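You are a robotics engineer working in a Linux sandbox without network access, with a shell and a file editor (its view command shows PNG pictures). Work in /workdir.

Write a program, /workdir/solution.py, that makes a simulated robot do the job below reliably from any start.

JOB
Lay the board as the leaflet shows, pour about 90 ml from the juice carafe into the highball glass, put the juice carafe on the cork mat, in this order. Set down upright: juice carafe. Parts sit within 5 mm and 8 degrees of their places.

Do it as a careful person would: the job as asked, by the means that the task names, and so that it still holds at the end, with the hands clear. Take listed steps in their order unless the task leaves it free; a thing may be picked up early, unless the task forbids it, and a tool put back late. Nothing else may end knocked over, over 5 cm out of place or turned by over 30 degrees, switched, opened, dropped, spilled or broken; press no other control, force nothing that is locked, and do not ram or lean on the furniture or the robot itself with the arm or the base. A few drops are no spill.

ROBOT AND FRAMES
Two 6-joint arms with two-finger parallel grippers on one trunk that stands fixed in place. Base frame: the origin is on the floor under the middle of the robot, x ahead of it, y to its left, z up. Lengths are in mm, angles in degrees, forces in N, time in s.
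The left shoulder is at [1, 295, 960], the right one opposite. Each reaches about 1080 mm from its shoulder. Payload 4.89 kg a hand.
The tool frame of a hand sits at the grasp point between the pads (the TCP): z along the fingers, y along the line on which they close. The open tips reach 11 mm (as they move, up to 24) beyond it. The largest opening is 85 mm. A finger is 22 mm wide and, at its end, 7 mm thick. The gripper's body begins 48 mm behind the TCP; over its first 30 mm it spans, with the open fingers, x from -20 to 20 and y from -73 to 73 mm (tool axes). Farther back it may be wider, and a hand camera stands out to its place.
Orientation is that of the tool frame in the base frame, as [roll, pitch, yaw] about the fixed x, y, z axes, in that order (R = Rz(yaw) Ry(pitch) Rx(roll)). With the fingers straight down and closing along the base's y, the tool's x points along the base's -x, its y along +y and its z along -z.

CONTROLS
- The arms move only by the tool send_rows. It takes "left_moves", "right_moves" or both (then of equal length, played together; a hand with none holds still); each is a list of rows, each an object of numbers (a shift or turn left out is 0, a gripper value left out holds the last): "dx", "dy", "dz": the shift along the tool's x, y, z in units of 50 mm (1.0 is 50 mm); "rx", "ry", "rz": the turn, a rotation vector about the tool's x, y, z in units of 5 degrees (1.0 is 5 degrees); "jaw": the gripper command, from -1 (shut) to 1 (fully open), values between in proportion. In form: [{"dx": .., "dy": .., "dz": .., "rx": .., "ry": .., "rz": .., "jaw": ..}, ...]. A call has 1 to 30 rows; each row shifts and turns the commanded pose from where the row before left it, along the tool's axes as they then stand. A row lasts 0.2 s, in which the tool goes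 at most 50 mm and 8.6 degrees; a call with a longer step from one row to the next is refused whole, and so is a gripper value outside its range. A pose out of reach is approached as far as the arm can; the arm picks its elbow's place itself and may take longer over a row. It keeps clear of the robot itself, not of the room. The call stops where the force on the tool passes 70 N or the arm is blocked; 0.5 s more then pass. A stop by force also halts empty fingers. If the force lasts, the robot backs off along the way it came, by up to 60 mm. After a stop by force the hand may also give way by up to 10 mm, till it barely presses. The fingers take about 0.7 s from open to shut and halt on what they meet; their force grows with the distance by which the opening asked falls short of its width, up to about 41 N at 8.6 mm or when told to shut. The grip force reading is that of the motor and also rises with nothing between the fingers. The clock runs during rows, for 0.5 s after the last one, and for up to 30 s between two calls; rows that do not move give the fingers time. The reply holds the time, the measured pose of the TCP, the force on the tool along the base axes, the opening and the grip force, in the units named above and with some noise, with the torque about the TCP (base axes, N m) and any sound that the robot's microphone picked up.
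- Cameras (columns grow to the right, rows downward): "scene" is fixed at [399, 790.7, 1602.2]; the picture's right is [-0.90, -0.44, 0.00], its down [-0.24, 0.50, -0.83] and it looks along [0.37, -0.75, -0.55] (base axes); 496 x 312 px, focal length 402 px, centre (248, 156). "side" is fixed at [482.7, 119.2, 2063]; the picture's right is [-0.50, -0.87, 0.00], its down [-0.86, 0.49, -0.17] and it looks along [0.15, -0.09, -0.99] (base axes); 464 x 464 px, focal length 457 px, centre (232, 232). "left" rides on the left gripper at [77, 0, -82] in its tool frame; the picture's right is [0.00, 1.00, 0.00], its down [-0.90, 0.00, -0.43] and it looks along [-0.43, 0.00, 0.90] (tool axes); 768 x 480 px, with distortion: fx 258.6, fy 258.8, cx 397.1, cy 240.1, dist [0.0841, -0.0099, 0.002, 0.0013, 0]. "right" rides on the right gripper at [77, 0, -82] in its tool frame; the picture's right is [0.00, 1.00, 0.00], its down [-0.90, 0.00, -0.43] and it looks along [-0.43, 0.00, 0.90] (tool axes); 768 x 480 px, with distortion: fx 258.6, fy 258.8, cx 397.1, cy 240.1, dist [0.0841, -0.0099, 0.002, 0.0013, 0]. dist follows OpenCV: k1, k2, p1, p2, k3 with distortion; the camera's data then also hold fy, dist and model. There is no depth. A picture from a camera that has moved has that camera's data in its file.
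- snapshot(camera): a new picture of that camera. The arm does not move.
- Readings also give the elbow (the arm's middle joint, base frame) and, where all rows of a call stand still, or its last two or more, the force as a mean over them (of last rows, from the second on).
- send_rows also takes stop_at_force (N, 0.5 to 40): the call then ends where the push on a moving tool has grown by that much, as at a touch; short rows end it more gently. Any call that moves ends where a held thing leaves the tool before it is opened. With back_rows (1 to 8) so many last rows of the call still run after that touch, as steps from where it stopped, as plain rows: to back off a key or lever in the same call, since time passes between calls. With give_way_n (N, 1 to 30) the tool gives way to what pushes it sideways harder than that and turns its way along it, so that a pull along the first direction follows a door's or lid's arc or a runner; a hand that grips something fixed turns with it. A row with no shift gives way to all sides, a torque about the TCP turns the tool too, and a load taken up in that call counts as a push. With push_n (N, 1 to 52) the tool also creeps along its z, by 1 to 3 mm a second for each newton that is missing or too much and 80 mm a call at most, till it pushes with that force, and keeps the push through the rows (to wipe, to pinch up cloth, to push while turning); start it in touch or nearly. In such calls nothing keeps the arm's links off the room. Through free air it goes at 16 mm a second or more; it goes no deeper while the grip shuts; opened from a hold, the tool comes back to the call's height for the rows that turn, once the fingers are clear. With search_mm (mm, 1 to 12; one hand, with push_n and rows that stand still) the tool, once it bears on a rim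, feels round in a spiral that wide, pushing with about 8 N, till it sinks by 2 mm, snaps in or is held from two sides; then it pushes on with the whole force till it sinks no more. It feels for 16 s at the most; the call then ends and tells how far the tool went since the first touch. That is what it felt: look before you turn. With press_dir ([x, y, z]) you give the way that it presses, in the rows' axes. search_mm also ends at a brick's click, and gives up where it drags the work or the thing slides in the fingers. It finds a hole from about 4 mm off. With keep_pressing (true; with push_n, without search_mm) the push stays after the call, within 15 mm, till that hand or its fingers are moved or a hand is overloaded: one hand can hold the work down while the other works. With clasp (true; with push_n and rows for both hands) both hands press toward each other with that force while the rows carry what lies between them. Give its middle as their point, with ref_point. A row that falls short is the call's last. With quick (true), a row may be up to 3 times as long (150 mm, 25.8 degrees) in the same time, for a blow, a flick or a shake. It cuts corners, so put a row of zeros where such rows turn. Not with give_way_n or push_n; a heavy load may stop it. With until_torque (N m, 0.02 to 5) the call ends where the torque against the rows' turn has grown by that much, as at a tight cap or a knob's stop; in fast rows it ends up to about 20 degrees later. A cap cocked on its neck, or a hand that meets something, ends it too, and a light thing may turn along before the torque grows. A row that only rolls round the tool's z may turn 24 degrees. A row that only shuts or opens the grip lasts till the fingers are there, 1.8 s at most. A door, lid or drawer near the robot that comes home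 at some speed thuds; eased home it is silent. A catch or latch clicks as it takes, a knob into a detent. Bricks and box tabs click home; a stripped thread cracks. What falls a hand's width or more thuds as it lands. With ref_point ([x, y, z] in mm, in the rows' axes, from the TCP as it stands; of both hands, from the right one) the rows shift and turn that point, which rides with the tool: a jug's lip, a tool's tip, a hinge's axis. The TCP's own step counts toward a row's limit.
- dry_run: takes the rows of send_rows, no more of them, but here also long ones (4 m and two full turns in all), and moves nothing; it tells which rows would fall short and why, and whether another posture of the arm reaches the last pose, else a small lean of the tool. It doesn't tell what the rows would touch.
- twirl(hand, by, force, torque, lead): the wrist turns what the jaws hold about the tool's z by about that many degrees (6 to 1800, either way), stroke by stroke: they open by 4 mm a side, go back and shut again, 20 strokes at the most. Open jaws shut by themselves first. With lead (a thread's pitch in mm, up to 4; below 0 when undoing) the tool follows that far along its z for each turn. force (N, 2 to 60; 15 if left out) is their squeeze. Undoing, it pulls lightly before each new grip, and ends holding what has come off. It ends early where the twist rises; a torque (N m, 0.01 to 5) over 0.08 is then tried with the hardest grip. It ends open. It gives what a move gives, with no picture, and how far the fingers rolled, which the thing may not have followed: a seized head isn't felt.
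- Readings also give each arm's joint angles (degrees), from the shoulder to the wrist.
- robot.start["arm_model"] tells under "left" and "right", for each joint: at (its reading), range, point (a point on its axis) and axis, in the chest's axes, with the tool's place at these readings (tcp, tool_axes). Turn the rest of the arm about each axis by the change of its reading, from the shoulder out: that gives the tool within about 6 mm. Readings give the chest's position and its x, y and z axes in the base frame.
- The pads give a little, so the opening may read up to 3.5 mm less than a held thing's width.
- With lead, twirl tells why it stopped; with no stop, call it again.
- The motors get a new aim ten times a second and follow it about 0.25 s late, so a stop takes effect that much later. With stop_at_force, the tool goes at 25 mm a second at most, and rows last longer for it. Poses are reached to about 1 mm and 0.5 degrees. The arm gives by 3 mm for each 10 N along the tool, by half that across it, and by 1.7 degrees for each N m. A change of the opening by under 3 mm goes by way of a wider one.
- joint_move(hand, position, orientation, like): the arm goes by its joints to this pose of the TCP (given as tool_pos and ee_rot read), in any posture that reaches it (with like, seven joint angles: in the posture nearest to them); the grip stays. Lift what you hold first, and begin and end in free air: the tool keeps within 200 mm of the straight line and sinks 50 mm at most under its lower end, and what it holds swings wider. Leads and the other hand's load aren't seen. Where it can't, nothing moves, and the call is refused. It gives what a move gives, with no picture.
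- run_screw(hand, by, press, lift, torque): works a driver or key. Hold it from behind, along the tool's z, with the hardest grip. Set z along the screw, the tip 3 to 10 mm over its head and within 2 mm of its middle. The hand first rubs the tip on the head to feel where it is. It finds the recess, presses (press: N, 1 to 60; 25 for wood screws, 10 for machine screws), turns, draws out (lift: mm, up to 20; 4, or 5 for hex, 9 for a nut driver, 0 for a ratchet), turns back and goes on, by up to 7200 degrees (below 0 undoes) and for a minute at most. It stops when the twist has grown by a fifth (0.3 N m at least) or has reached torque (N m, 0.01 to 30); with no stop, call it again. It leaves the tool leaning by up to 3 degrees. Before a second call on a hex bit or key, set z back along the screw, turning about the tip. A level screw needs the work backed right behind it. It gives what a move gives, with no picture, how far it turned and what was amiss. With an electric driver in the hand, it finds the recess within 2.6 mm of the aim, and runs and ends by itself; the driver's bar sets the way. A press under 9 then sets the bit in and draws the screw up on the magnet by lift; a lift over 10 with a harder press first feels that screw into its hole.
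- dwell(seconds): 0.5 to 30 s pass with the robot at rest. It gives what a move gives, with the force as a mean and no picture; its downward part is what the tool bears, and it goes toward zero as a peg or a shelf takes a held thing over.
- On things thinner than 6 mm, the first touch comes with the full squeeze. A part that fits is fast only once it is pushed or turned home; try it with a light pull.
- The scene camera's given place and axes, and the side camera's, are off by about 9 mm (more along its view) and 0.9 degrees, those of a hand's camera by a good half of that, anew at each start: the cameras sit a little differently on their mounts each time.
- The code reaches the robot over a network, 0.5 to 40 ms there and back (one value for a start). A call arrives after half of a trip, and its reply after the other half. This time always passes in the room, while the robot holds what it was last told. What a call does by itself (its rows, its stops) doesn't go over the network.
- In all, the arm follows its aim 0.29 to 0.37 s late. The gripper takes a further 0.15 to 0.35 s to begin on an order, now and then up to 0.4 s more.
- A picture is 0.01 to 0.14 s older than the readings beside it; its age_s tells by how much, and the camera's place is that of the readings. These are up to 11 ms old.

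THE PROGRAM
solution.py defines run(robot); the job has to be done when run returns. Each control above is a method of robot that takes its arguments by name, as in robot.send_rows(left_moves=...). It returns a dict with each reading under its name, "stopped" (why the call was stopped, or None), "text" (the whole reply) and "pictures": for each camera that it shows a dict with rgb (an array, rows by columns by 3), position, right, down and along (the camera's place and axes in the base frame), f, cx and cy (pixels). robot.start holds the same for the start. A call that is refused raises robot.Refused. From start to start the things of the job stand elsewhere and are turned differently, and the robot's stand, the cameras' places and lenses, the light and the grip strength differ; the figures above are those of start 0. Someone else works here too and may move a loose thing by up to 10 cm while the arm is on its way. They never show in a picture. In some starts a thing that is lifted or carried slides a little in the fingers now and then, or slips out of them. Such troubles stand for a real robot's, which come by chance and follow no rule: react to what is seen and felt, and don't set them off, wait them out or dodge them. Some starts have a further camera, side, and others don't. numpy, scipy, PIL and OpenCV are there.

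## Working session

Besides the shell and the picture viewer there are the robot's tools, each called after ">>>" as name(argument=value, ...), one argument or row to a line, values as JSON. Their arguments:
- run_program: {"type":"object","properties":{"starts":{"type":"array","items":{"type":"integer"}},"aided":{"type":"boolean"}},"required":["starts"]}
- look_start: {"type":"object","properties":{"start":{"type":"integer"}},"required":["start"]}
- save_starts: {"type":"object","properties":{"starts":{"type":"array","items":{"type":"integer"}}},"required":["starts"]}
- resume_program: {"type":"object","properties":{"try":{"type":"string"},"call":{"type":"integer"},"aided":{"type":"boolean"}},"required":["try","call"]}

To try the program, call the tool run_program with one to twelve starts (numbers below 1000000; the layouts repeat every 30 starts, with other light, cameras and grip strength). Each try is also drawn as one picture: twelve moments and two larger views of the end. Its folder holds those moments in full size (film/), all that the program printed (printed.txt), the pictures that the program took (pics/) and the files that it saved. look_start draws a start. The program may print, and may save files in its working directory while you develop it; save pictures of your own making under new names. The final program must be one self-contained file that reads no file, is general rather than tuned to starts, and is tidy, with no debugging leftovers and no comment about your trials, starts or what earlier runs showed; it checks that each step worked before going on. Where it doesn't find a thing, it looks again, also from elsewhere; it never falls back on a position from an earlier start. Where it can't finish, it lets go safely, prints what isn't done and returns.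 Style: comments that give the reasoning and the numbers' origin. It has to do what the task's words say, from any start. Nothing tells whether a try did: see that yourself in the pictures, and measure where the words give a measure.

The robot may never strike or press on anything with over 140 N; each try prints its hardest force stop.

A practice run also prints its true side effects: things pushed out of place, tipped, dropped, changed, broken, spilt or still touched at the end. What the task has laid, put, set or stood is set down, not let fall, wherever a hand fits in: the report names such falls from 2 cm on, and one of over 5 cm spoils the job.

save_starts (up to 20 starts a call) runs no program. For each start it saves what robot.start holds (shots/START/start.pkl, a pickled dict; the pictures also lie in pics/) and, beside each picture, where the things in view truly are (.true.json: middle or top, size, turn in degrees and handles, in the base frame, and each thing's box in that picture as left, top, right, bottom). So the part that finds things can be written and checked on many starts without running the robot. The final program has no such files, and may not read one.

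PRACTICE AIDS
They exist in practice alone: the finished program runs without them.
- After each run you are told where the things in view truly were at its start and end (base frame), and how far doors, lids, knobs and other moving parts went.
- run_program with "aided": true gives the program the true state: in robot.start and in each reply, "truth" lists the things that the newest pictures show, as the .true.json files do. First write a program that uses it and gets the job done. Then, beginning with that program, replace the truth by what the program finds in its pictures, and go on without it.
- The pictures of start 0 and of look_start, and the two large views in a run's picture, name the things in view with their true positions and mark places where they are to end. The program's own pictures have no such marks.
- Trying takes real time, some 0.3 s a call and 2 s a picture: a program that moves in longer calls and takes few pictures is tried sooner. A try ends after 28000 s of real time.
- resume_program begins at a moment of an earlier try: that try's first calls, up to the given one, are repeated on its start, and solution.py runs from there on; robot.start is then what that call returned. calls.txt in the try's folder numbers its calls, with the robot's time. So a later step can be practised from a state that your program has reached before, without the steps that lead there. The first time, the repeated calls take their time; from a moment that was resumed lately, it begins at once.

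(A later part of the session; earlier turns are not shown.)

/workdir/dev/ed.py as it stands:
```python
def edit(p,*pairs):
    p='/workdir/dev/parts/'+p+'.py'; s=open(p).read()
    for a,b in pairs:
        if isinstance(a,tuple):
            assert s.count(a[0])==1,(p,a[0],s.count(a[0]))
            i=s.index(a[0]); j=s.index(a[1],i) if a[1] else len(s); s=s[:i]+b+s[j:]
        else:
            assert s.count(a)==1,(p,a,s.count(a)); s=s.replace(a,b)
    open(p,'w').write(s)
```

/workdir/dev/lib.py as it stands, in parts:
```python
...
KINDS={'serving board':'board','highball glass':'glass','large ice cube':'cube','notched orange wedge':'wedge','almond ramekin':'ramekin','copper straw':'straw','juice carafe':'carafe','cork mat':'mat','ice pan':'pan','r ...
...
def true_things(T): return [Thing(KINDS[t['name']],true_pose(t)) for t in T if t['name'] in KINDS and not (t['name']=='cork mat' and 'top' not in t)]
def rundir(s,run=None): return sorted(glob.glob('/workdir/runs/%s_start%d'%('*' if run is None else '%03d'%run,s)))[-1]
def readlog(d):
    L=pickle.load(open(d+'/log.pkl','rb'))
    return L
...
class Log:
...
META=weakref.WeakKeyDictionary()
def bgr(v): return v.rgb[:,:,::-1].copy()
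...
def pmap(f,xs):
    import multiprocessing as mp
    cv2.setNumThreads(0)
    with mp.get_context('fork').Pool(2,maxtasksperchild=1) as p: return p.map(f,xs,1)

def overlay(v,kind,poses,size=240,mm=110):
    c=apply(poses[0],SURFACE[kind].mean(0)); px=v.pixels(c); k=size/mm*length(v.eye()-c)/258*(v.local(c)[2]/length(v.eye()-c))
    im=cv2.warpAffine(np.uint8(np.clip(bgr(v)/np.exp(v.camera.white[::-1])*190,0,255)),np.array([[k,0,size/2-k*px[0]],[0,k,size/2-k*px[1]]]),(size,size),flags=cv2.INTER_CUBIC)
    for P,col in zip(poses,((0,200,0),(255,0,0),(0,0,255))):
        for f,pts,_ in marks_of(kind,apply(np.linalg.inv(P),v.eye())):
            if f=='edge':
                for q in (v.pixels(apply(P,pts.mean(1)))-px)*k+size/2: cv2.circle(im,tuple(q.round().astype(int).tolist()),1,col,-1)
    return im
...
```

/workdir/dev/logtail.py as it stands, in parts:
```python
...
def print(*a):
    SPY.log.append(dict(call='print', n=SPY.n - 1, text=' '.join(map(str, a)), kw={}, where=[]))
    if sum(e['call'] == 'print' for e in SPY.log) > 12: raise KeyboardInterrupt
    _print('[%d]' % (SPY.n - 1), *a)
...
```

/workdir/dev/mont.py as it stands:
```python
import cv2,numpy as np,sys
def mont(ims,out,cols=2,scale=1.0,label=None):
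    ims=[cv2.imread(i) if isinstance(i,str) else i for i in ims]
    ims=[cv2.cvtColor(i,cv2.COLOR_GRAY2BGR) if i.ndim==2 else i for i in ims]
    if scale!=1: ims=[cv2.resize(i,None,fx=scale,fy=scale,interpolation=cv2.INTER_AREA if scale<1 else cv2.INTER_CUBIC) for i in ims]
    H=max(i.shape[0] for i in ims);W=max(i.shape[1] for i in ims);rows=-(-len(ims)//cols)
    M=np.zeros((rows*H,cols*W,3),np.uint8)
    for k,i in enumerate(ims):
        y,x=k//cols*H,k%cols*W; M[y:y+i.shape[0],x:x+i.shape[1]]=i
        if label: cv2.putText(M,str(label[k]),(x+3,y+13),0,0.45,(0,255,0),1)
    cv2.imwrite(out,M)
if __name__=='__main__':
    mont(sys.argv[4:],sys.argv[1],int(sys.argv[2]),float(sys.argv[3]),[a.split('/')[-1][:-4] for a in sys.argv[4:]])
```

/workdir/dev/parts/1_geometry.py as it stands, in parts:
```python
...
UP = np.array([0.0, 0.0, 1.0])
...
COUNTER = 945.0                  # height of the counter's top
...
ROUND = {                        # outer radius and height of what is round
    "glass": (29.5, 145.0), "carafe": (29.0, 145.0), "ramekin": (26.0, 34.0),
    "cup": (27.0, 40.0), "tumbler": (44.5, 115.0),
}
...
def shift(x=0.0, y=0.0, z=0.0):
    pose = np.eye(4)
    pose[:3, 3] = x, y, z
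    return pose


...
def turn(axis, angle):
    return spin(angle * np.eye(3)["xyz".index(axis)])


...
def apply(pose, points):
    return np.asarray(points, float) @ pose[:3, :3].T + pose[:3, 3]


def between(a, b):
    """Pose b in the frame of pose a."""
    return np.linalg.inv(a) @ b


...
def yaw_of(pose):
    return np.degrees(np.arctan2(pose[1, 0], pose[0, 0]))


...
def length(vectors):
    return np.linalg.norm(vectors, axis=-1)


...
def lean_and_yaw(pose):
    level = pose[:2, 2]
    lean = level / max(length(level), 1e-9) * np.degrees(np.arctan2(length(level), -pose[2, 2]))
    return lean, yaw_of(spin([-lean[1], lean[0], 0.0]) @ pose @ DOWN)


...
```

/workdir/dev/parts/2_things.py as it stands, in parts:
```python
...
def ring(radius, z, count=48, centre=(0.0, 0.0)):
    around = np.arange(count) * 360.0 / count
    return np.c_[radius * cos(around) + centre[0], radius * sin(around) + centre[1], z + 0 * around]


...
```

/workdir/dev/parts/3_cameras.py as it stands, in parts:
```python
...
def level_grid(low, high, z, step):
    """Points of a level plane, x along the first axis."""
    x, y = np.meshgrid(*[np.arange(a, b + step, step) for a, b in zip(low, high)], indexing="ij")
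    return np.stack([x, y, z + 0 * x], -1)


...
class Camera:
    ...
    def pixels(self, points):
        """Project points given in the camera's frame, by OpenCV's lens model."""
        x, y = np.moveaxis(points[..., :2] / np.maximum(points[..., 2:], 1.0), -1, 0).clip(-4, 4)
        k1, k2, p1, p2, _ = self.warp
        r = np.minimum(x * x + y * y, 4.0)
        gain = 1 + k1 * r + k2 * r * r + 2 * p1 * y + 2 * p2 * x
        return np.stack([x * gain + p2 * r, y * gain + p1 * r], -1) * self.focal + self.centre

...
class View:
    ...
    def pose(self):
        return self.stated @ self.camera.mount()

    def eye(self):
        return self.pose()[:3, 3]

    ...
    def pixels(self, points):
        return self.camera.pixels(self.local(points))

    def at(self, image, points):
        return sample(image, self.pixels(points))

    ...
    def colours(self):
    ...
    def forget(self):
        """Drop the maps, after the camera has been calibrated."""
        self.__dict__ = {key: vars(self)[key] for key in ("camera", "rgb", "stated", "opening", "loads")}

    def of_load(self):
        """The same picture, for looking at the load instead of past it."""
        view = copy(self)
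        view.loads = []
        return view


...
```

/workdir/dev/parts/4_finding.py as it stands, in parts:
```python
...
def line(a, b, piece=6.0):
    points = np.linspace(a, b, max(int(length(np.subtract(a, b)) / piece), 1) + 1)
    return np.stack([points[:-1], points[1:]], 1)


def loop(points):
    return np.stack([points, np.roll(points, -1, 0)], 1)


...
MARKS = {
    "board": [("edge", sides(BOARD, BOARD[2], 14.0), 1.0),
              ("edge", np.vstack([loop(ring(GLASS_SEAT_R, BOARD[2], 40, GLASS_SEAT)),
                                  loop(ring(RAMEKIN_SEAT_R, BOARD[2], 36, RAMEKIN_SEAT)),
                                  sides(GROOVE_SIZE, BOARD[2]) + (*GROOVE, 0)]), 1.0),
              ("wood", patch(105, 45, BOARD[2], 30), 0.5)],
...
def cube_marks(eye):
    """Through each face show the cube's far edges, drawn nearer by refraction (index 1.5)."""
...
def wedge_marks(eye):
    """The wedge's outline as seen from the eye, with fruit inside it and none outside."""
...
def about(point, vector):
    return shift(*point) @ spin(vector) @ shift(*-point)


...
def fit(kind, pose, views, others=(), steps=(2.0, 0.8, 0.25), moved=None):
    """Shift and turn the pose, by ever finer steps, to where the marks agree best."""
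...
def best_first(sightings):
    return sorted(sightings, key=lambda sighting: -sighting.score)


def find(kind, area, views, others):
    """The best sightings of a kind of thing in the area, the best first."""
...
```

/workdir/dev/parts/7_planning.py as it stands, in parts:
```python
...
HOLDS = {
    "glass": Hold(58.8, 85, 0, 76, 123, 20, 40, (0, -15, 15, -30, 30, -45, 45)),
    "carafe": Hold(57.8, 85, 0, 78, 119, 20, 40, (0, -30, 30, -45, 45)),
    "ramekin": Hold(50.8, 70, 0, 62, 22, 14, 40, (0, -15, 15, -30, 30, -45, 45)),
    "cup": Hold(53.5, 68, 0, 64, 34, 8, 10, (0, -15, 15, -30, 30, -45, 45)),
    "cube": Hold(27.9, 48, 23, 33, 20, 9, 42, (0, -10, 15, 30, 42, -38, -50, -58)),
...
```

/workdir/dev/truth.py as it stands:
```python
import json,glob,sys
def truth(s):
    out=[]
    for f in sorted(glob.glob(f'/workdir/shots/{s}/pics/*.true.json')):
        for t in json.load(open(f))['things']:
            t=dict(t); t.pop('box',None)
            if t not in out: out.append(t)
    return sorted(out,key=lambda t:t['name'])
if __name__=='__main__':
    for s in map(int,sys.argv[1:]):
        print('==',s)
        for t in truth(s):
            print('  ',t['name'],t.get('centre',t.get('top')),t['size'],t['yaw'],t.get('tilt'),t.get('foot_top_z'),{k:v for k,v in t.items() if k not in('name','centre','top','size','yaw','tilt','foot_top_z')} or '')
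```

View /workdir/v/a.png

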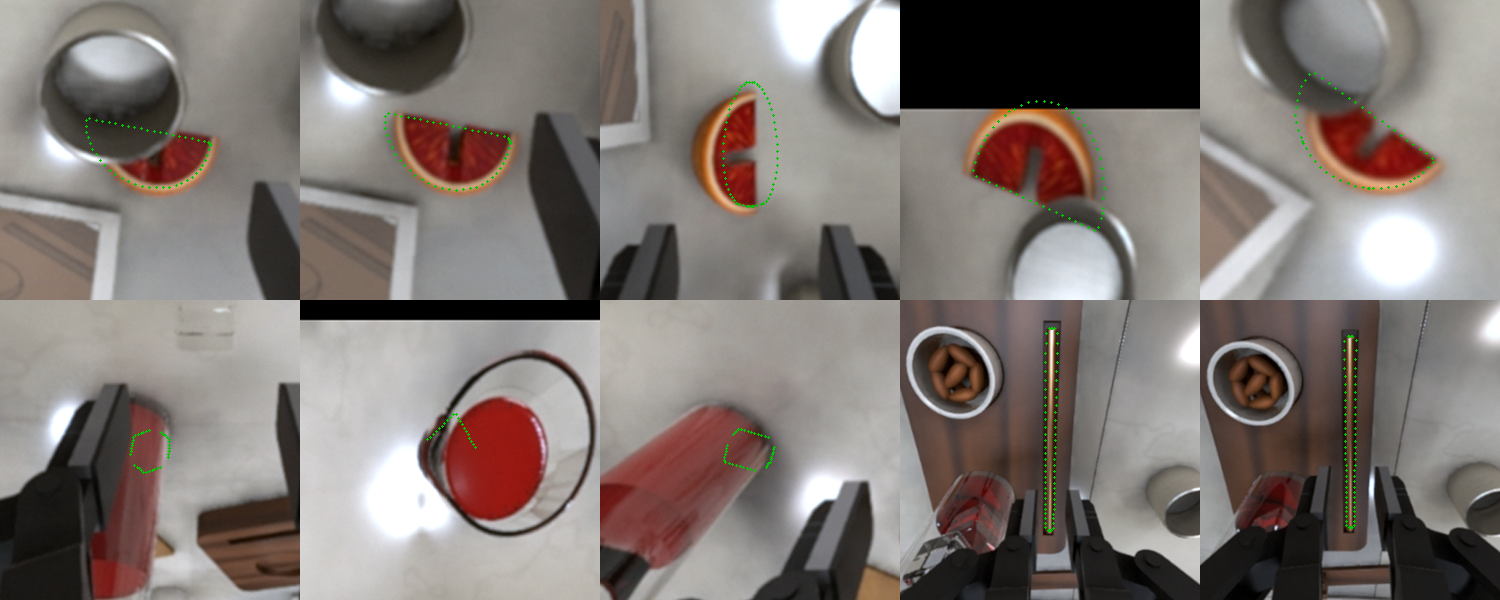

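```bash
cd /workdir && cp -r dev/parts dev/parts_v2 && python3 - <<'E'
import sys; sys.path.insert(0,'dev')
from ed import edit
edit('4_finding',
(('def marks_of(kind, eye):','def sample_blurred'),'''def marks_of(kind, eye):
    """The marks as they show from an eye, which is given in the thing's frame."""
    if kind == "straw":         # it is round: its outline always faces the eye
        facing = turn("x", np.degrees(np.arctan2(-eye[1], eye[2])))
        return [(feature, apply(facing, points), weight) for feature, points, weight in MARKS[kind]]
    return cube_marks(eye) if kind == "cube" else wedge_marks(eye) if kind == "wedge" else MARKS[kind]


def marks_in_hand(kind, eye):
    """The holding hand sees a tall vessel's rim nearly edge-on, so walls and foot count too."""
    if kind not in ("glass", "carafe"):
        return marks_of(kind, eye)
    radius, facing = ROUND[kind][0], turn("z", np.angle(eye @ (1, 1j, 0), True))
    x = radius ** 2 / max(length(eye[:2]), radius)
    y = np.sqrt(radius ** 2 - x ** 2)
    walls = np.vstack([line((x, side * y, 8), (x, side * y, 100)) for side in (-1, 1)])
    foot = loop(ring(radius - 0.5, 0.5))
    return [MARKS[kind][0], ("edge", apply(facing, walls), 0.5),
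            ("edge", apply(facing, foot[foot[:, :, 0].min(1) > x]), 0.5)]


'''),
(('def in_fingers(kind, tool, pivot):','    """How well the marks show'),'''def in_fingers(kind, tool, pivot):
    """The moves of a thing between the pads. It slides plumb, as its weight pulls it.

    The wedge also rolls about its length; the tipped carafe also swings and slides across."""
    def moved(pose, by):
        if kind == "carafe":
            along, closing = pose[:3, 2], tool[:3, 1]
            slide = by[0] * along + 0.5 * by[1] * np.cross(along, closing)
            return shift(*slide) @ about(apply(pose, pivot), 0.7 * by[2] * closing) @ pose
        roll = 3.0 * by[2] * (kind == "wedge") * pose[:3, 0]
        return shift(z=by[0]) @ about(apply(pose, pivot), roll) @ pose
    return moved


def agreement(kind, pose, views, others, moved, marked, offsets, softness):
'''),
('marks = marks_of(kind, apply(np.linalg.inv(pose), view.eye()))','marks = marked(kind, apply(np.linalg.inv(pose), view.eye()))'),
('steps=(2.0, 0.8, 0.25), moved=None):','steps=(2.0, 0.8, 0.25), moved=None, marked=marks_of):'),
('others, moved, grid * step, 0.6 * step)','others, moved, marked, grid * step, 0.6 * step)'))
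E
cat > dev/t_hand.py <<'E'
exec(open('/workdir/dev/lib.py').read())
MID={'wedge':15.5,'straw':0,**{k:h/2 for k,(r,h) in ROUND.items()}}
def one(d):
    G=Log(d); R=[]; cur=None; ims=[]
    for v in G.views:
        M=META[v]; H=(M['held'] or {}).get(M['name'])
        if not H: cur=None if 'hand_over' not in M['where'] else None; continue
        if H[0] in('cube','straw') or H[0] not in sys.argv[2]: continue
        if cur is None: cur=H[1]; k=0
        if 'check_load' not in M['where']: continue
        k+=1
        if k>6 and (H[0]=='wedge' or k%3): continue
        kind=H[0]; P=M['tool']; t=[t for t in M['truth'] if KINDS.get(t['name'])==kind]
        if not t: continue
        t=t[0]; hold=HOLDS['lying wedge' if kind=='wedge' and v.opening>45 else kind]; mv=in_fingers(kind,P,hold.height*UP); w=[v.of_load()]
        A=fit(kind,P@cur,w,(),(0.3,),mv,marks_in_hand)
        st={'wedge':product((0,),(0,),(-6,0,6)),'carafe':product((0,-8,-16,-24),(0,),(-8,0,8))}.get(kind,product((0,-8,-16,-24),(0,),(0,)))
        B=best_first(fit(kind,mv(P@cur,np.array(s,float)),w,(),(1.4,.6,.25),mv,marks_in_hand) for s in st)[0]
        e=lambda p:'%s/%.0f'%((apply(p,MID[kind]*UP)-t['centre']).round(1),np.degrees(np.arccos(min(p[2,2],1)))-t['tilt'])
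        R.append(' '.join(('%s %s:%d w%.1f l%.0f tilt%d A%.2f B%.2f bel%s B%s'%(kind,d[-2:],M['n'],v.opening,length(lean_and_yaw(P)[0]),t['tilt'],A.score,B.score,e(P@cur),e(B.pose))).split()))
        if B.score>A.score+.06: cur=between(P,B.pose); R[-1]+=' MOVED'
        v.forget()
    return R
for r in sorted(sum(pmap(one,sorted(glob.glob('/workdir/runs/%s_*'%sys.argv[1]))),[]),key=lambda r:r[:3]): print(r)
E
time python3 dev/t_hand.py 015 glass,carafe,wedge,ramekin,cup
```

```text
carafe 61:357 w57.1 l45 tilt1 A0.10 B0.44 bel[ 5.5 4.3 17.8]/-1 B[3.9 3.1 1. ]/-0 MOVED
carafe 61:361 w57.1 l45 tilt1 A0.43 B0.43 bel[3.5 2.5 1.2]/-0 B[3.5 2.5 1.2]/-0
carafe 61:364 w57.1 l41 tilt51 A0.46 B0.46 bel[ 3.7 2.6 -0.9]/0 B[ 4.3 3.2 -1.4]/0
carafe 61:370 w57.1 l60 tilt80 A0.34 B0.35 bel[ 2.6 2.8 -1.8]/1 B[ 1.8 2.2 -1.3]/1
carafe 61:373 w57.1 l45 tilt1 A0.36 B0.36 bel[2.8 2.4 1.7]/-1 B[3.5 2.9 1.7]/-1
carafe 63:243 w57.1 l30 tilt0 A0.35 B0.39 bel[ 0.3 0.6 -0.6]/0 B[2.2 2.2 1.4]/1
carafe 63:247 w57.1 l33 tilt3 A0.38 B0.44 bel[ 0.5 0.4 -0.3]/0 B[1.6 1.4 0.8]/0
carafe 63:250 w57.1 l23 tilt49 A0.30 B0.39 bel[ 0.3 0.1 -0.4]/-0 B[ 2.8 1.9 -2.8]/-1 MOVED
carafe 63:255 w57.1 l43 tilt70 A0.38 B0.40 bel[ 2. 0.2 -3.2]/-1 B[ 2.1 0.4 -3.1]/0
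carafe 63:258 w57.1 l39 tilt9 A0.39 B0.46 bel[3.4 1.9 0.9]/1 B[2.2 0.9 0.6]/-0 MOVED
carafe 63:262 w57.1 l38 tilt9 A0.44 B0.46 bel[2.3 1.2 0.8]/-1 B[3.2 2. 2.7]/-4
carafe 63:272 w57.1 l20 tilt44 A0.39 B0.46 bel[ 1.6 0.9 -0.6]/1 B[ 3.6 2.4 -2.4]/0 MOVED
carafe 63:284 w57.1 l38 tilt9 A0.36 B0.43 bel[3.7 3.2 1.5]/-0 B[2.9 2.6 2.8]/-4 MOVED
carafe 63:294 w57.1 l20 tilt44 A0.40 B0.42 bel[ 3.3 2.7 -1.4]/3 B[ 3.1 1.9 -2.8]/-0
carafe 63:306 w57.1 l38 tilt9 A0.43 B0.43 bel[3. 2.6 2.6]/-4 B[2.9 2.6 2.6]/-4
carafe 63:316 w57.1 l20 tilt44 A0.42 B0.44 bel[ 3.7 3.3 -2. ]/3 B[ 3.7 2.6 -3.5]/-0
carafe 63:328 w57.1 l38 tilt9 A0.42 B0.42 bel[3.7 3.2 2.9]/-4 B[3.6 3.1 2.9]/-4
carafe 63:338 w57.1 l20 tilt43 A0.42 B0.45 bel[ 3.2 2.7 -1. ]/4 B[ 3. 2. -2.4]/0
carafe 63:350 w56.5 l25 tilt1 A0.11 B0.34 bel[1. 0.5 1.5]/7 B[3.3 2.5 0.9]/1 MOVED
carafe 63:360 w56.5 l30 tilt51 A0.21 B0.33 bel[ 2.4 2.2 -2.2]/3 B[ 2.2 1.6 -3. ]/-0 MOVED
carafe 63:372 w56.5 l25 tilt1 A0.36 B0.39 bel[3.8 3. 0.1]/0 B[1.5 1. 0.7]/-0
carafe 63:382 w56.5 l30 tilt51 A0.34 B0.34 bel[ 2. 1.5 -3.1]/-0 B[ 1.9 1.5 -3. ]/-1
carafe 63:394 w56.2 l20 tilt0 A0.16 B0.41 bel[1.6 1.6 0.6]/4 B[2.7 2.5 0.2]/1 MOVED
carafe 63:416 w57.5 l0 tilt1 A0.38 B0.41 bel[-0.2 -0.4 1.4]/-1 B[ 0.5 -0.2 0. ]/-1
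carafe 63:420 w57.5 l2 tilt2 A0.39 B0.43 bel[-0.5 0.1 1.4]/-0 B[ 0.3 0.3 -0.2]/-0
carafe 63:436 w57.0 l0 tilt0 A0.42 B0.43 bel[ 0.5 -0.3 -2.1]/0 B[ 1.5 -0. -2.4]/0
carafe 63:440 w57.0 l0 tilt0 A0.44 B0.47 bel[ 0.8 0. -2. ]/0 B[ 1.5 0.2 -1.9]/0
cup 66:217 w52.7 l0 tilt0 A0.53 B0.53 bel[ 0.6 -0.6 -0.3]/0 B[ 0.6 -0.6 -0.7]/0
cup 73:192 w53.3 l0 tilt1 A0.26 B0.42 bel[ 0.9 -1.7 -1.9]/-1 B[ 0.9 -1.7 1.1]/-1 MOVED
glass 61:50 w58.2 l0 tilt0 A0.50 B0.50 bel[0.3 0.6 0.8]/0 B[0.3 0.6 0.2]/0
glass 61:54 w58.2 l0 tilt0 A0.53 B0.53 bel[0.5 0.2 0. ]/0 B[ 0.5 0.2 -0.6]/0
glass 63:49 w58.9 l15 tilt0 A0.34 B0.35 bel[-0.1 0.5 0.1]/0 B[-0.1 0.5 -0.7]/0
glass 63:53 w58.9 l15 tilt1 A0.40 B0.41 bel[0. 0.4 0.4]/-1 B[ 0. 0.4 -0.5]/-1
glass 64:50 w58.5 l15 tilt0 A0.60 B0.61 bel[ 0.5 -0.1 -0.9]/0 B[ 0.5 -0.1 -0.1]/0
glass 64:63 w58.5 l15 tilt0 A0.62 B0.62 bel[-0.2 -0.2 -0.7]/0 B[-0.2 -0.2 0.1]/0
glass 64:67 w58.5 l15 tilt0 A0.63 B0.63 bel[ 0.6 -0.4 -1.1]/0 B[ 0.6 -0.4 -0.3]/0
glass 66:89 w57.9 l0 tilt0 A0.48 B0.48 bel[-0.1 0.1 -0.3]/0 B[-0.1 0.1 0.3]/0
glass 66:93 w57.9 l0 tilt0 A0.57 B0.57 bel[-0.5 0.6 -1.2]/0 B[-0.5 0.6 -0.6]/0
glass 67:70 w58.9 l0 tilt0 A0.55 B0.55 bel[-0.6 -0.8 0.4]/0 B[-0.6 -0.8 0.4]/0
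glass 67:74 w58.9 l0 tilt0 A0.56 B0.56 bel[-0.8 -1.2 0. ]/0 B[-0.8 -1.2 0. ]/0
glass 73:50 w59.0 l0 tilt1 A0.40 B0.46 bel[ 0.4 0.5 -2.2]/-1 B[ 0.4 0.5 -0.5]/-1 MOVED
glass 73:54 w59.0 l0 tilt0 A0.50 B0.50 bel[ 0.8 0.3 -1.2]/0 B[ 0.8 0.3 -1.5]/0
ramekin 61:268 w51.1 l0 tilt0 A0.67 B0.67 bel[ 0.3 -1. -1. ]/0 B[ 0.3 -1. -0.8]/0
ramekin 61:281 w51.1 l0 tilt0 A0.66 B0.66 bel[ 0.4 -1. -0.8]/0 B[ 0.4 -1. -0.6]/0
ramekin 61:285 w51.1 l0 tilt0 A0.67 B0.67 bel[ 0.4 -1.2 -0.8]/0 B[ 0.4 -1.2 -0.6]/0
ramekin 63:189 w51.3 l15 tilt1 A0.37 B0.60 bel[ 1.1 -2. 0.2]/-1 B[ 1.1 -2. 4.4]/-1 MOVED
ramekin 63:193 w51.3 l15 tilt0 A0.52 B0.51 bel[ 0.5 -2.1 4.6]/0 B[ 0.5 -2.1 5.8]/0
ramekin 73:252 w50.8 l0 tilt0 A0.64 B0.64 bel[ 1.5 0.7 -0.9]/0 B[ 1.5 0.7 -0.9]/0
ramekin 73:256 w50.8 l0 tilt0 A0.59 B0.59 bel[ 1. 0.7 -0.9]/0 B[ 1. 0.7 -1.2]/0
wedge 61:212 w21.5 l15 tilt0 A0.64 B0.67 bel[ 0. 1.7 -1.2]/0 B[0.3 1.7 0.8]/1
wedge 61:226 w21.5 l15 tilt1 A0.63 B0.67 bel[ 0.2 -1.7 -1.8]/0 B[-0.2 -1.6 -0.1]/2
wedge 61:230 w21.5 l15 tilt1 A0.65 B0.68 bel[-0.7 -1.4 -1.8]/0 B[-0.6 -1.5 2. ]/0
wedge 63:150 w21.6 l15 tilt1 A0.70 B0.70 bel[ 0.3 -0.3 -1.4]/-1 B[0.3 0.2 0. ]/1
wedge 63:167 w21.6 l15 tilt4 A0.59 B0.63 bel[ 1.4 -0.4 -2. ]/-4 B[1.3 1.1 0.2]/2
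wedge 63:171 w21.6 l16 tilt0 A0.68 B0.73 bel[ 0.5 -0.6 -2.4]/4 B[0.5 0.6 2.9]/2
wedge 64:165 w55.7 l40 tilt29 A0.59 B0.59 bel[-0.9 -1.3 0. ]/0 B[-1.2 -0.4 0.8]/-5
wedge 64:180 w21.9 l30 tilt7 A0.42 B0.62 bel[-0.9 0.5 0.6]/-7 B[-0.6 -0.6 4.6]/-2 MOVED
wedge 64:184 w21.9 l31 tilt8 A0.61 B0.62 bel[-0.4 -1.5 4. ]/-6 B[-0.5 -1.3 5.1]/-6
wedge 64:189 w21.9 l31 tilt8 A0.61 B0.62 bel[-0.4 -1.1 4.2]/-6 B[-0.5 -0.9 5.3]/-6
wedge 64:194 w21.9 l31 tilt8 A0.60 B0.62 bel[-0.2 -1. 4.8]/-6 B[-0.3 -0.8 5.9]/-6
wedge 64:199 w21.9 l31 tilt8 A0.60 B0.61 bel[-0.8 -0.8 4.4]/-6 B[-0.9 -0.6 5.6]/-6
wedge 64:204 w21.9 l31 tilt7 A0.64 B0.65 bel[-0.7 -1.8 4.6]/-6 B[-0.7 -1.6 5.5]/-5
wedge 73:212 w22.0 l15 tilt2 A0.60 B0.61 bel[-0.8 -0. -0.9]/-2 B[-0.8 0.2 0.2]/-1
wedge 73:216 w22.0 l15 tilt0 A0.59 B0.61 bel[-0.9 -0.2 -0.7]/2 B[-0.9 0.4 0.6]/1
wedge 73:221 w22.0 l15 tilt0 A0.57 B0.58 bel[-0.4 -0.2 -1.5]/2 B[-0.4 0.1 -0.5]/1
real	0m19.569s
user	0m26.622s
sys	0m2.705s
```

```bash
cd /workdir && cat > /tmp/a.py <<'E'
exec(open('/workdir/dev/lib.py').read())
ims=[]
def ev(v,P,pts):
    way=np.diff(v.pixels(apply(P,pts)),axis=1)[:,0]@(1,1j); way=(way/abs(way))**2
    return (v.at(v.edges,apply(P,pts.mean(1)))*np.c_[way.real,way.imag]).sum(1).mean()
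for s,kind,n0,ns in ((63,'carafe',243,(243,247,250,255,258,262,269,277,284,299)),(63,'glass',49,(49,53)),(64,'glass',50,(50,63,67))):
    G=Log(rundir(s)); ih=META[G.by[n0]]['held'][META[G.by[n0]]['name']][1]
    rs=np.arange(24,31.1,.5); print(kind,rs); W={}; Fo=0; Ri=0
    for n in ns:
        v=G.by[n]; P=META[v]['tool']@ih; eye=apply(np.linalg.inv(P),v.eye()); Q=P@turn('z',np.angle(eye@(1,1j,0),True))
        for z0,z1 in((5,35),(35,65),(65,100)):
            for sd in(-1,1):
                row=[]
                for r in rs:
                    x=r*r/length(eye[:2]); y=np.sqrt(r*r-x*x); row.append(ev(v,Q,line((x,sd*y,z0),(x,sd*y,z1),2)))
                W[z0,sd]=W.get((z0,sd),0)+np.array(row)/len(ns)
        f=loop(ring(28,0)); f=f[f[:,:,0].min(1)>15]; Fo=Fo+np.array([ev(v,Q,f+z*UP) for z in range(-6,22,2)])/len(ns)
        if n in (243,255,67): 
            px=v.pixels(apply(P,(0,0,30))).astype(int); im=cv2.resize(bgr(v)[px[1]-60:px[1]+60,px[0]-70:px[0]+70],None,fx=3.5,fy=3.5,interpolation=cv2.INTER_CUBIC)
            for _,pts,_ in marks_in_hand(kind,eye):
                for q in (v.pixels(apply(P,pts.mean(1)))-px+(70.5,60.5))*3.5-.5: cv2.circle(im,tuple(q.round().astype(int).tolist()),1,(0,255,0),-1)
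            ims.append(im)
    for k in W: print(k,(W[k]*10).round().astype(int))
    print('foot -6..20',(Fo*10).round().astype(int))
cv2.imwrite('v/a.png',np.hstack(ims))
E
python3 /tmp/a.py
```

```text
carafe [24.  24.5 25.  25.5 26.  26.5 27.  27.5 28.  28.5 29.  29.5 30.  30.5 31. ]
(5, -1) [4 5 5 5 3 3 3 5 6 6 3 1 0 0 0]
(5, 1) [4 4 4 5 5 5 5 4 4 2 1 0 0 0 0]
(35, -1) [3 3 5 6 5 3 2 3 5 5 3 1 1 1 1]
(35, 1) [4 4 4 5 5 4 4 4 4 3 1 0 0 0 0]
(65, -1) [3 3 4 5 5 3 2 3 4 3 1 1 1 1 1]
(65, 1) [ 3  3  3  4  5  4  3  3  4  2  0  0 -1 -1 -1]
foot -6..20 [-1 -1 -1  0  3  5  3  4  3  1  1  0  0  0]
glass [24.  24.5 25.  25.5 26.  26.5 27.  27.5 28.  28.5 29.  29.5 30.  30.5 31. ]
(5, -1) [5 5 5 4 3 2 4 5 5 2 1 3 7 9 7]
(5, 1) [4 4 5 5 4 3 1 1 2 3 5 6 7 5 2]
(35, -1) [2 2 1 0 1 2 2 3 4 2 2 4 7 7 3]
(35, 1) [5 4 3 3 2 2 1 1 1 1 3 6 7 5 2]
(65, -1) [ 2  2  2  2  1  1  3  5  4  3  1  2  2  1 -1]
(65, 1) [2 2 2 2 2 2 2 2 2 2 2 3 5 3 0]
foot -6..20 [5 4 2 1 1 3 3 3 2 2 2 2 1 0]
glass [24.  24.5 25.  25.5 26.  26.5 27.  27.5 28.  28.5 29.  29.5 30.  30.5 31. ]
(5, -1) [6 6 5 3 2 2 3 3 3 5 7 6 4 3 2]
(5, 1) [3 5 5 5 3 2 1 1 1 4 7 9 8 5 2]
(35, -1) [2 2 3 3 2 2 2 2 2 4 6 6 3 2 1]
(35, 1) [1 2 4 6 6 3 1 0 1 2 6 8 8 4 1]
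(65, -1) [1 1 0 0 0 0 0 0 2 4 7 6 2 0 0]
(65, 1) [1 2 3 2 2 3 3 2 1 2 5 8 7 3 1]
foot -6..20 [5 5 5 5 5 5 4 4 3 3 3 2 2 2]
```

View /workdir/v/a.png

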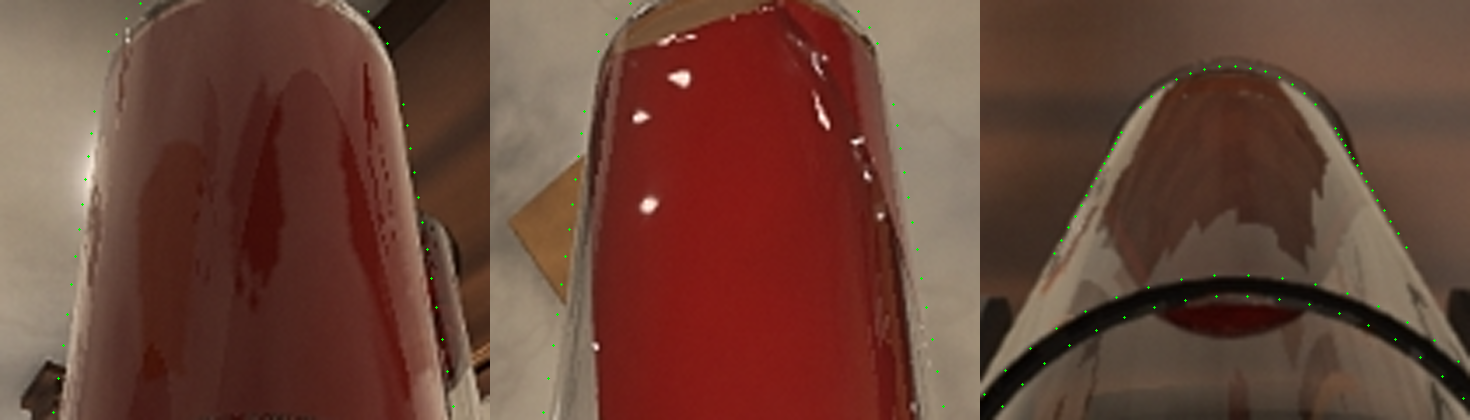

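```bash
cd /workdir && python3 - <<'E'
import sys; sys.path.insert(0,'dev')
from ed import edit
edit('4_finding',
(('def marks_in_hand(kind, eye):','def sample_blurred'),'''def marks_in_hand(kind, eye):
    """The holding hand sees a tall vessel's rim nearly edge-on, so walls and foot count too."""
    if kind not in WALLS:
        return marks_of(kind, eye)
    facing, walls = turn("z", np.angle(eye @ (1, 1j, 0), True)), []
    for radius, side in product(WALLS[kind], (-1, 1)):      # where the line of sight grazes them
        x = radius ** 2 / max(length(eye[:2]), radius)
        walls.append(line((0, 0, 8), (0, 0, 100)) + (x, side * np.sqrt(radius ** 2 - x ** 2), 0))
    foot = loop(ring(WALLS[kind][0], 3.5))
    return [MARKS[kind][0], ("edge", apply(facing, np.vstack(walls)), 0.5),
            ("edge", apply(facing, foot[foot[:, :, 0].min(1) > x]), 0.5)]


'''),
('SEE_THROUGH = {','WALLS = {"glass": (29.7,), "carafe": (28.1, 25.8)}       # radii at which they show as lines\nSEE_THROUGH = {'),
(('def in_fingers(kind, tool, pivot):','def agreement'),'''def in_fingers(kind, tool, pivot):
    """The moves of a thing between the pads: a slide down, one across, and a swing.

    Glass and ramekin hang plumb. The wedge rolls about its length, along which the camera
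    could not tell a slide."""
    def moved(pose, by):
        held_at, closing = apply(pose, pivot), tool[:3, 1]
        if kind == "wedge":
            return shift(z=by[0]) @ about(held_at, 3.0 * by[2] * pose[:3, 0]) @ pose
        slide = by[0] * pose[:3, 2] + 0.5 * by[1] * np.cross(pose[:3, 2], closing)
        return shift(*slide) @ about(held_at, 0.7 * by[2] * (kind == "carafe") * closing) @ pose
    return moved


'''))
E
python3 dev/t_hand.py 015 glass,carafe,ramekin,cup | cut -c1-100 | sed 's/ w[0-9.]*//'
```

```text
carafe 61:357 l45 tilt1 A0.07 B0.42 bel[ 5.5 4.3 17.8]/-1 B[1.9 1.8 0. ]/1 MOVED
carafe 61:361 l45 tilt1 A0.41 B0.46 bel[1.5 1.2 0.2]/1 B[1.7 1.3 1.2]/-0
carafe 61:364 l41 tilt51 A0.44 B0.50 bel[ 1.5 1.3 -0.4]/2 B[ 3. 1.9 -0.5]/1 MOVED
carafe 61:370 l60 tilt80 A0.37 B0.39 bel[ 2.1 2.1 -1.3]/1 B[ 2.3 3. -1.9]/1
carafe 61:373 l45 tilt1 A0.39 B0.39 bel[2. 1.8 1.6]/-1 B[1.5 1.5 1.8]/-0
carafe 63:243 l30 tilt0 A0.40 B0.47 bel[ 0.3 0.6 -0.6]/0 B[-0.4 -0. 0.8]/0 MOVED
carafe 63:247 l33 tilt3 A0.48 B0.48 bel[-0.3 -0.2 1. ]/0 B[-0.3 -0.2 1. ]/0
carafe 63:250 l23 tilt49 A0.39 B0.40 bel[0.2 0.7 1.2]/-0 B[ 1.6 1.2 -1.3]/-1
carafe 63:255 l43 tilt70 A0.38 B0.41 bel[0.2 0.3 1.4]/0 B[ 0.5 0. -0. ]/-1
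carafe 63:258 l39 tilt9 A0.46 B0.46 bel[-0.3 -1.3 1. ]/0 B[-0.4 -1.4 0.9]/0
carafe 63:262 l38 tilt9 A0.47 B0.47 bel[-0.2 -0.9 1.2]/-0 B[-0.1 -0.8 1. ]/-0
carafe 63:272 l20 tilt44 A0.43 B0.42 bel[-0.2 0.1 2.1]/1 B[0.3 0.3 1.2]/1
carafe 63:284 l38 tilt9 A0.45 B0.45 bel[-1.1 -0.9 1.2]/-1 B[-0.7 -0.5 0.9]/-0
carafe 63:294 l20 tilt44 A0.41 B0.40 bel[-0.4 -0.2 1.6]/0 B[ 1.3 0.8 -0.4]/-0
carafe 63:306 l38 tilt9 A0.42 B0.42 bel[-1.1 -0.8 1. ]/-1 B[-0.6 -0.4 0.6]/-0
carafe 63:316 l20 tilt44 A0.42 B0.42 bel[0. 0.5 0.9]/0 B[ 2.1 1.8 -1.5]/-1
carafe 63:328 l38 tilt9 A0.44 B0.44 bel[-0.4 -0.2 1.3]/-1 B[-0.1 -0. 1. ]/-0
carafe 63:338 l20 tilt43 A0.45 B0.44 bel[-0.5 -0.1 1.9]/1 B[ 1.6 1.1 -0.8]/0
carafe 63:350 l25 tilt1 A0.10 B0.39 bel[-3.2 -3. 1.2]/4 B[-0.4 -0.7 0.7]/-0 MOVED
carafe 63:360 l30 tilt51 A0.29 B0.35 bel[-0.6 0.4 1.3]/0 B[ 0.7 0.9 -0.9]/-1 MOVED
carafe 63:372 l25 tilt1 A0.36 B0.40 bel[1.8 1.2 0.4]/1 B[ 0.2 -0.1 0.9]/-0
carafe 63:382 l30 tilt51 A0.35 B0.35 bel[ 0.5 0.8 -0.9]/-1 B[ 0.9 1. -1.4]/-0
carafe 63:394 l20 tilt0 A0.20 B0.41 bel[-0.4 -0.1 1.1]/3 B[-0.1 0.1 1.1]/0 MOVED
carafe 63:416 l0 tilt1 A0.43 B0.44 bel[-0.2 -0.4 1.4]/-1 B[-0.5 -0.5 0.4]/-1
carafe 63:420 l2 tilt2 A0.44 B0.44 bel[-0.5 0.1 1.4]/-0 B[-0.8 0. 0.4]/-0
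carafe 63:436 l0 tilt0 A0.43 B0.48 bel[ 0.5 -0.3 -2.1]/0 B[-0.4 -0.5 -0.4]/0
carafe 63:440 l0 tilt0 A0.44 B0.50 bel[ 0.8 0. -2. ]/0 B[-0.1 -0.2 -0.2]/0
cup 66:217 l0 tilt0 A0.54 B0.54 bel[ 0.6 -0.6 -0.3]/0 B[ 0.5 -0.6 -0.6]/0
cup 73:192 l0 tilt1 A0.26 B0.56 bel[ 0.9 -1.7 -1.9]/-1 B[-0.6 -0.2 -0.8]/-1 MOVED
glass 61:50 l0 tilt0 A0.53 B0.53 bel[0.3 0.6 0.8]/0 B[0.4 1. 0.6]/0
glass 61:54 l0 tilt0 A0.56 B0.56 bel[0.5 0.2 0. ]/0 B[ 0.6 0.5 -0.2]/0
glass 63:49 l15 tilt0 A0.40 B0.45 bel[-0.1 0.5 0.1]/0 B[-0.8 -0.7 -0.2]/0
glass 63:53 l15 tilt1 A0.47 B0.47 bel[0. 0.4 0.4]/-1 B[-0.3 -0.2 -0.1]/-1
glass 64:50 l15 tilt0 A0.61 B0.60 bel[ 0.5 -0.1 -0.9]/0 B[ 0.3 -0.2 -0.3]/0
glass 64:63 l15 tilt0 A0.61 B0.61 bel[-0.2 -0.2 -0.7]/0 B[-0.3 0.2 -0.5]/0
glass 64:67 l15 tilt0 A0.63 B0.64 bel[ 0.6 -0.4 -1.1]/0 B[ 0.5 -0.1 -0.7]/0
glass 66:89 l0 tilt0 A0.49 B0.49 bel[-0.1 0.1 -0.3]/0 B[-0.2 0.1 0.3]/0
glass 66:93 l0 tilt0 A0.57 B0.57 bel[-0.5 0.6 -1.2]/0 B[-0.5 0.6 -0.6]/0
glass 67:70 l0 tilt0 A0.56 B0.56 bel[-0.6 -0.8 0.4]/0 B[-0.3 -0.5 0.1]/0
glass 67:74 l0 tilt0 A0.58 B0.58 bel[-0.8 -1.2 0. ]/0 B[-0.5 -0.9 -0.3]/0
glass 73:50 l0 tilt1 A0.43 B0.48 bel[ 0.4 0.5 -2.2]/-1 B[ 0.2 -0. 0. ]/-1
glass 73:54 l0 tilt0 A0.49 B0.55 bel[ 0.8 0.3 -2.9]/0 B[ 0.6 -0.2 -0.7]/0 MOVED
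ramekin 61:268 l0 tilt0 A0.70 B0.72 bel[ 0.3 -1. -1. ]/0 B[-0.3 -0.1 0.4]/0
ramekin 61:281 l0 tilt0 A0.69 B0.72 bel[ 0.4 -1. -0.8]/0 B[-0.2 -0.1 0.6]/0
ramekin 61:285 l0 tilt0 A0.70 B0.73 bel[ 0.4 -1.2 -0.8]/0 B[-0.2 -0.3 0.6]/0
ramekin 63:189 l15 tilt1 A0.44 B0.61 bel[ 1.1 -2. 0.2]/-1 B[ 1. -1.8 4.2]/-1 MOVED
ramekin 63:193 l15 tilt0 A0.53 B0.61 bel[ 0.4 -1.9 4.4]/0 B[ 0.1 -0.8 0.7]/0 MOVED
ramekin 73:252 l0 tilt0 A0.68 B0.70 bel[ 1.5 0.7 -0.9]/0 B[0.5 0.1 0.1]/0
ramekin 73:256 l0 tilt0 A0.63 B0.66 bel[ 1. 0.7 -0.9]/0 B[-0.1 0. 0.1]/0
```

```bash
cd /workdir && cat > /tmp/a.py <<'E'
exec(open('/workdir/dev/lib.py').read())
G=Log(rundir(67)); ns=[n for n in G.by if 82<=n<=140]
for n in ns:
    M=META[G.by[n]]; print(n,M['where'][-3:-1],[t.pose[:2,3].round() for t in M['belief'] if t.kind in('cube','carafe')])
V=[G.by[n] for n in ns if 82<n<=92]; B=META[V[0]]['belief']
for t in B:
    close=[v for v in V if length(v.eye()-t.pose[:3,3])<450]; s=fit(t.kind,t.pose,close,[o for o in B if o is not t],(0.8,)); print(t.kind,round(s.score,2),round(s.seen,2),end='; ')
print()
import subprocess
L=readlog(rundir(73)); last=None
for e in L:
    if 215<e['n']<232:
        t=[t['centre'] for t in e.get('truth',[]) if 'ramekin' in t['name']]; print(e['n'],e['where'][-5:-2],e.get('time'),t,e.get('left_tool_pos'),e.get('right_tool_pos'))
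E
python3 /tmp/a.py
```

```text
82 ['fetch', 'pick'] [array([ 574., -306.]), array([841.,  94.]), array([735.,  72.]), array([ 499., -218.]), array([626.,  42.])]
85 ['search', 'look_round'] [array([ 574., -306.]), array([841.,  94.]), array([735.,  72.]), array([626.,  42.])]
88 ['search', 'look_round'] [array([ 574., -306.]), array([841.,  94.]), array([735.,  72.]), array([626.,  42.])]
92 ['search', 'look_round'] [array([ 574., -306.]), array([841.,  94.]), array([735.,  72.]), array([626.,  42.])]
96 ['fetch', 'pick'] [array([ 574., -306.]), array([841.,  94.]), array([735.,  72.]), array([626.,  42.]), array([ 593., -297.])]
104 ['carry_over', 'check_load'] [array([ 574., -306.]), array([841.,  94.]), array([735.,  72.]), array([626.,  41.]), array([ 593., -297.])]
107 ['search', 'look_round'] [array([ 574., -306.]), array([841.,  94.]), array([735.,  72.]), array([626.,  41.]), array([ 593., -297.])]
110 ['search', 'look_round'] [array([ 574., -306.]), array([841.,  94.]), array([735.,  72.]), array([626.,  41.]), array([ 593., -297.])]
114 ['search', 'look_round'] [array([ 574., -306.]), array([841.,  94.]), array([735.,  72.]), array([626.,  41.]), array([ 593., -297.])]
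118 ['carry_over', 'check_load'] [array([ 574., -306.]), array([841.,  94.]), array([735.,  72.]), array([626.,  41.]), array([ 593., -297.])]
122 ['lower', 'check_load'] [array([ 574., -306.]), array([841.,  94.]), array([735.,  72.]), array([626.,  41.]), array([ 593., -297.])]
126 ['advance', 'put'] [array([ 574., -306.]), array([841.,  94.]), array([735.,  72.]), array([ 593., -297.])]
129 ['search', 'look_round'] [array([ 574., -306.]), array([841.,  94.]), array([735.,  72.]), array([ 593., -297.])]
132 ['search', 'look_round'] [array([ 574., -306.]), array([841.,  94.]), array([735.,  72.]), array([ 593., -297.])]
135 ['search', 'look_round'] [array([ 574., -306.]), array([841.,  94.]), array([735.,  72.]), array([ 593., -297.])]
140 ['fetch', 'pick'] [array([ 574., -306.]), array([841.,  94.]), array([735.,  72.]), array([ 593., -297.])]
leaflet 0.0 0.0; carafe 0.63 1.0; glass 0.54 0.63; tumbler 0.48 1.0; board 0.52 0.74; pan 0.0 0.0; mat 0.41 0.4; ramekin 0.0 0.0; cup 0.42 0.78; wedge 0.52 0.64; straw 0.0 0.0; rest 0.48 0.54; cube 0.14 0.14; cube 0.0 0.0; cube 0.22 0.5; 
216 ['advance', 'put', 'lower'] None [[469.0, -111.0, 962.0]] None None
217 ['put', 'lower', 'move'] 411.5 [[469.0, -111.0, 962.0]] [794.3, 93.3, 1166.0] [361.3, -503.6, 1277.6]
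218 ['put', 'lower', 'move'] 412.4 [[469.0, -111.0, 962.0]] [797.5, 93.9, 1166.2] [361.4, -503.5, 1277.6]
219 ['put', 'lower', 'feel'] 418.0 [[469.0, -111.0, 962.0]] [796.2, 94.9, 1133.1] [361.3, -503.5, 1277.6]
220 ['lower', 'check_load', 'snap'] 418.9 [[469.0, -111.0, 962.0]] [795.6, 94.5, 1133.3] [361.3, -503.5, 1277.6]
221 ['advance', 'put', 'lower'] None [[469.0, -111.0, 962.0]] None None
222 ['advance', 'put', 'let_go'] 420.4 [[469.0, -111.0, 962.0]] [795.6, 94.5, 1133.4] [361.3, -503.6, 1277.6]
223 ['put', 'let_go', 'move'] 422.7 [[469.0, -111.0, 962.0]] [777.6, 96.4, 1200.9] [361.3, -503.5, 1277.6]
224 ['advance', 'put', 'snap'] 423.6 [[469.0, -111.0, 962.0]] [777.6, 96.3, 1200.8] [361.3, -503.6, 1277.6]
225 ['run', 'work', 'advance'] None [[469.0, -111.0, 962.0]] None None
226 ['advance', 'fetch', 'pick'] 425.6 [[469.0, -111.0, 962.0]] [777.6, 96.3, 1200.8] [361.3, -503.6, 1277.6]
227 ['pick', 'go', 'move'] 429.0 [[476.0, -57.0, 962.0]] [468.8, -111.1, 1044.4] [361.3, -503.6, 1277.6]
228 ['fetch', 'pick', 'snap'] 429.9 [[476.0, -57.0, 962.0]] [469.0, -111.0, 1044.5] [361.3, -503.6, 1277.6]
229 ['work', 'advance', 'fetch'] None [[476.0, -57.0, 962.0]] None None
230 ['look_round', 'go', 'move'] 432.5 [[476.0, -57.0, 962.0]] [460.3, -121.8, 1189.9] [361.3, -503.6, 1277.6]
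231 ['search', 'look_round', 'snap'] 433.4 [[476.0, -57.0, 962.0]] [460.4, -121.8, 1189.8] [361.3, -503.6, 1277.6]
```

```bash
cd /workdir && cat > /tmp/a.py <<'E'
exec(open('/workdir/dev/lib.py').read())
G=Log(rundir(67)); V=[G.by[n] for n in (85,88,92)]; B=META[V[0]]['belief']
around=np.vstack([ring(r,COUNTER,12,(499,-218)) for r in (50,130)])
for s in find('cube',around,V,B)[:6]: print(round(s.score,2),round(s.seen,2),s.pose[:2,3],yaw_of(s.pose))
t=[t for t in G.things if t.kind=='cube' and t.pose[0,3]<520][0]; print(yaw_of(t.pose),[fit('cube',t.pose,[v],B,(.4,))[:2] for v in [G.by[82]]+V])
cv2.imwrite('v/a.png',np.vstack([np.hstack([overlay(v,'cube',[t.pose],300,70) for v in [G.by[82]]+V])]))
E
python3 /tmp/a.py
```

```text
0.34 0.26 [ 593.15 -296.35] 98.6360619858968
0.3 1.0 [ 497.65 -218.8 ] 65.06465232024865
0.17 1.0 [ 494.95 -223.35] 67.5246263043694
0.17 1.0 [ 384.9  -135.35] 1.4932426546004751
0.1 1.0 [ 520.95 -230.  ] -23.297400673143766
0.08 0.33 [ 567.15 -278.05] 19.04866838198951
157.0 [(np.float64(0.1851633731170426), np.float64(1.0)), (np.float64(0.212690743985806), np.float64(1.0)), (np.float64(0.33317410081022836), np.float64(1.0)), (np.float64(0.24806474321325275), np.float64(1.0))]
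```

View /workdir/v/a.png

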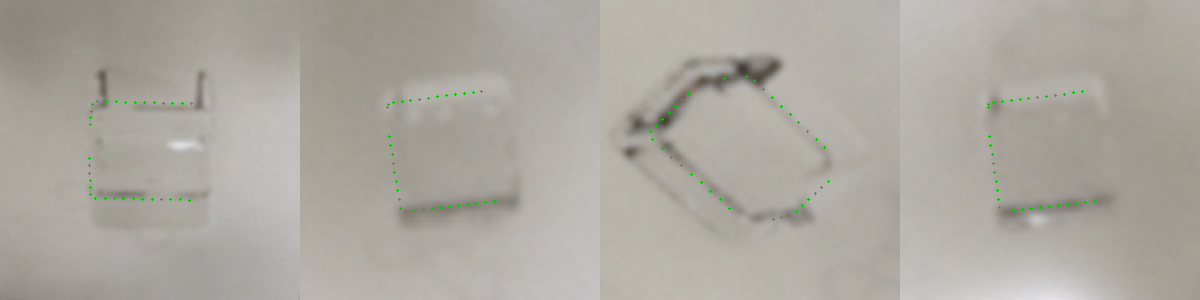

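```bash
cd /workdir && cat > /tmp/a.py <<'E'
exec(open('/workdir/dev/lib.py').read())
ims=[]
for s,ns in ((61,(294,344)),(63,(202,231)),(67,(42,57)),(73,(264,280))):
    G=Log(rundir(s))
    for n in ns:
        v=G.by[n]; P=[t for t in true_things(META[v]['truth']) if t.kind=='straw'][0].pose; eye=apply(np.linalg.inv(P),v.eye())
        if eye[0]<0: P=P@turn('z',180); eye=apply(np.linalg.inv(P),v.eye())
        Q=P@turn("x", np.degrees(np.arctan2(-eye[1], eye[2]))); row=[]
        for a,b in((-110,-60),(60,110)):
            g=apply(Q,level_grid((a,-12),(b,12),0,.2).transpose(1,0,2))
            im=np.uint8(np.clip(v.at(np.float32(bgr(v)),g)/np.exp(v.camera.white[::-1])*220,0,255)); c=cv2.cvtColor(v.at(v.colours['copper'],g),8)
            for I in(im,c):
                x=100 if a<0 else 150; I[:25,x]=I[-25:,x]=(0,255,0)
            row+=[im,c[:,50:-50]]
        ims.append(np.hstack(row))
cv2.imwrite('v/a.png',np.vstack([np.hstack(ims[i:i+2]) for i in range(0,8,2)]))
E
python3 /tmp/a.py
```

```text
(no output)
```

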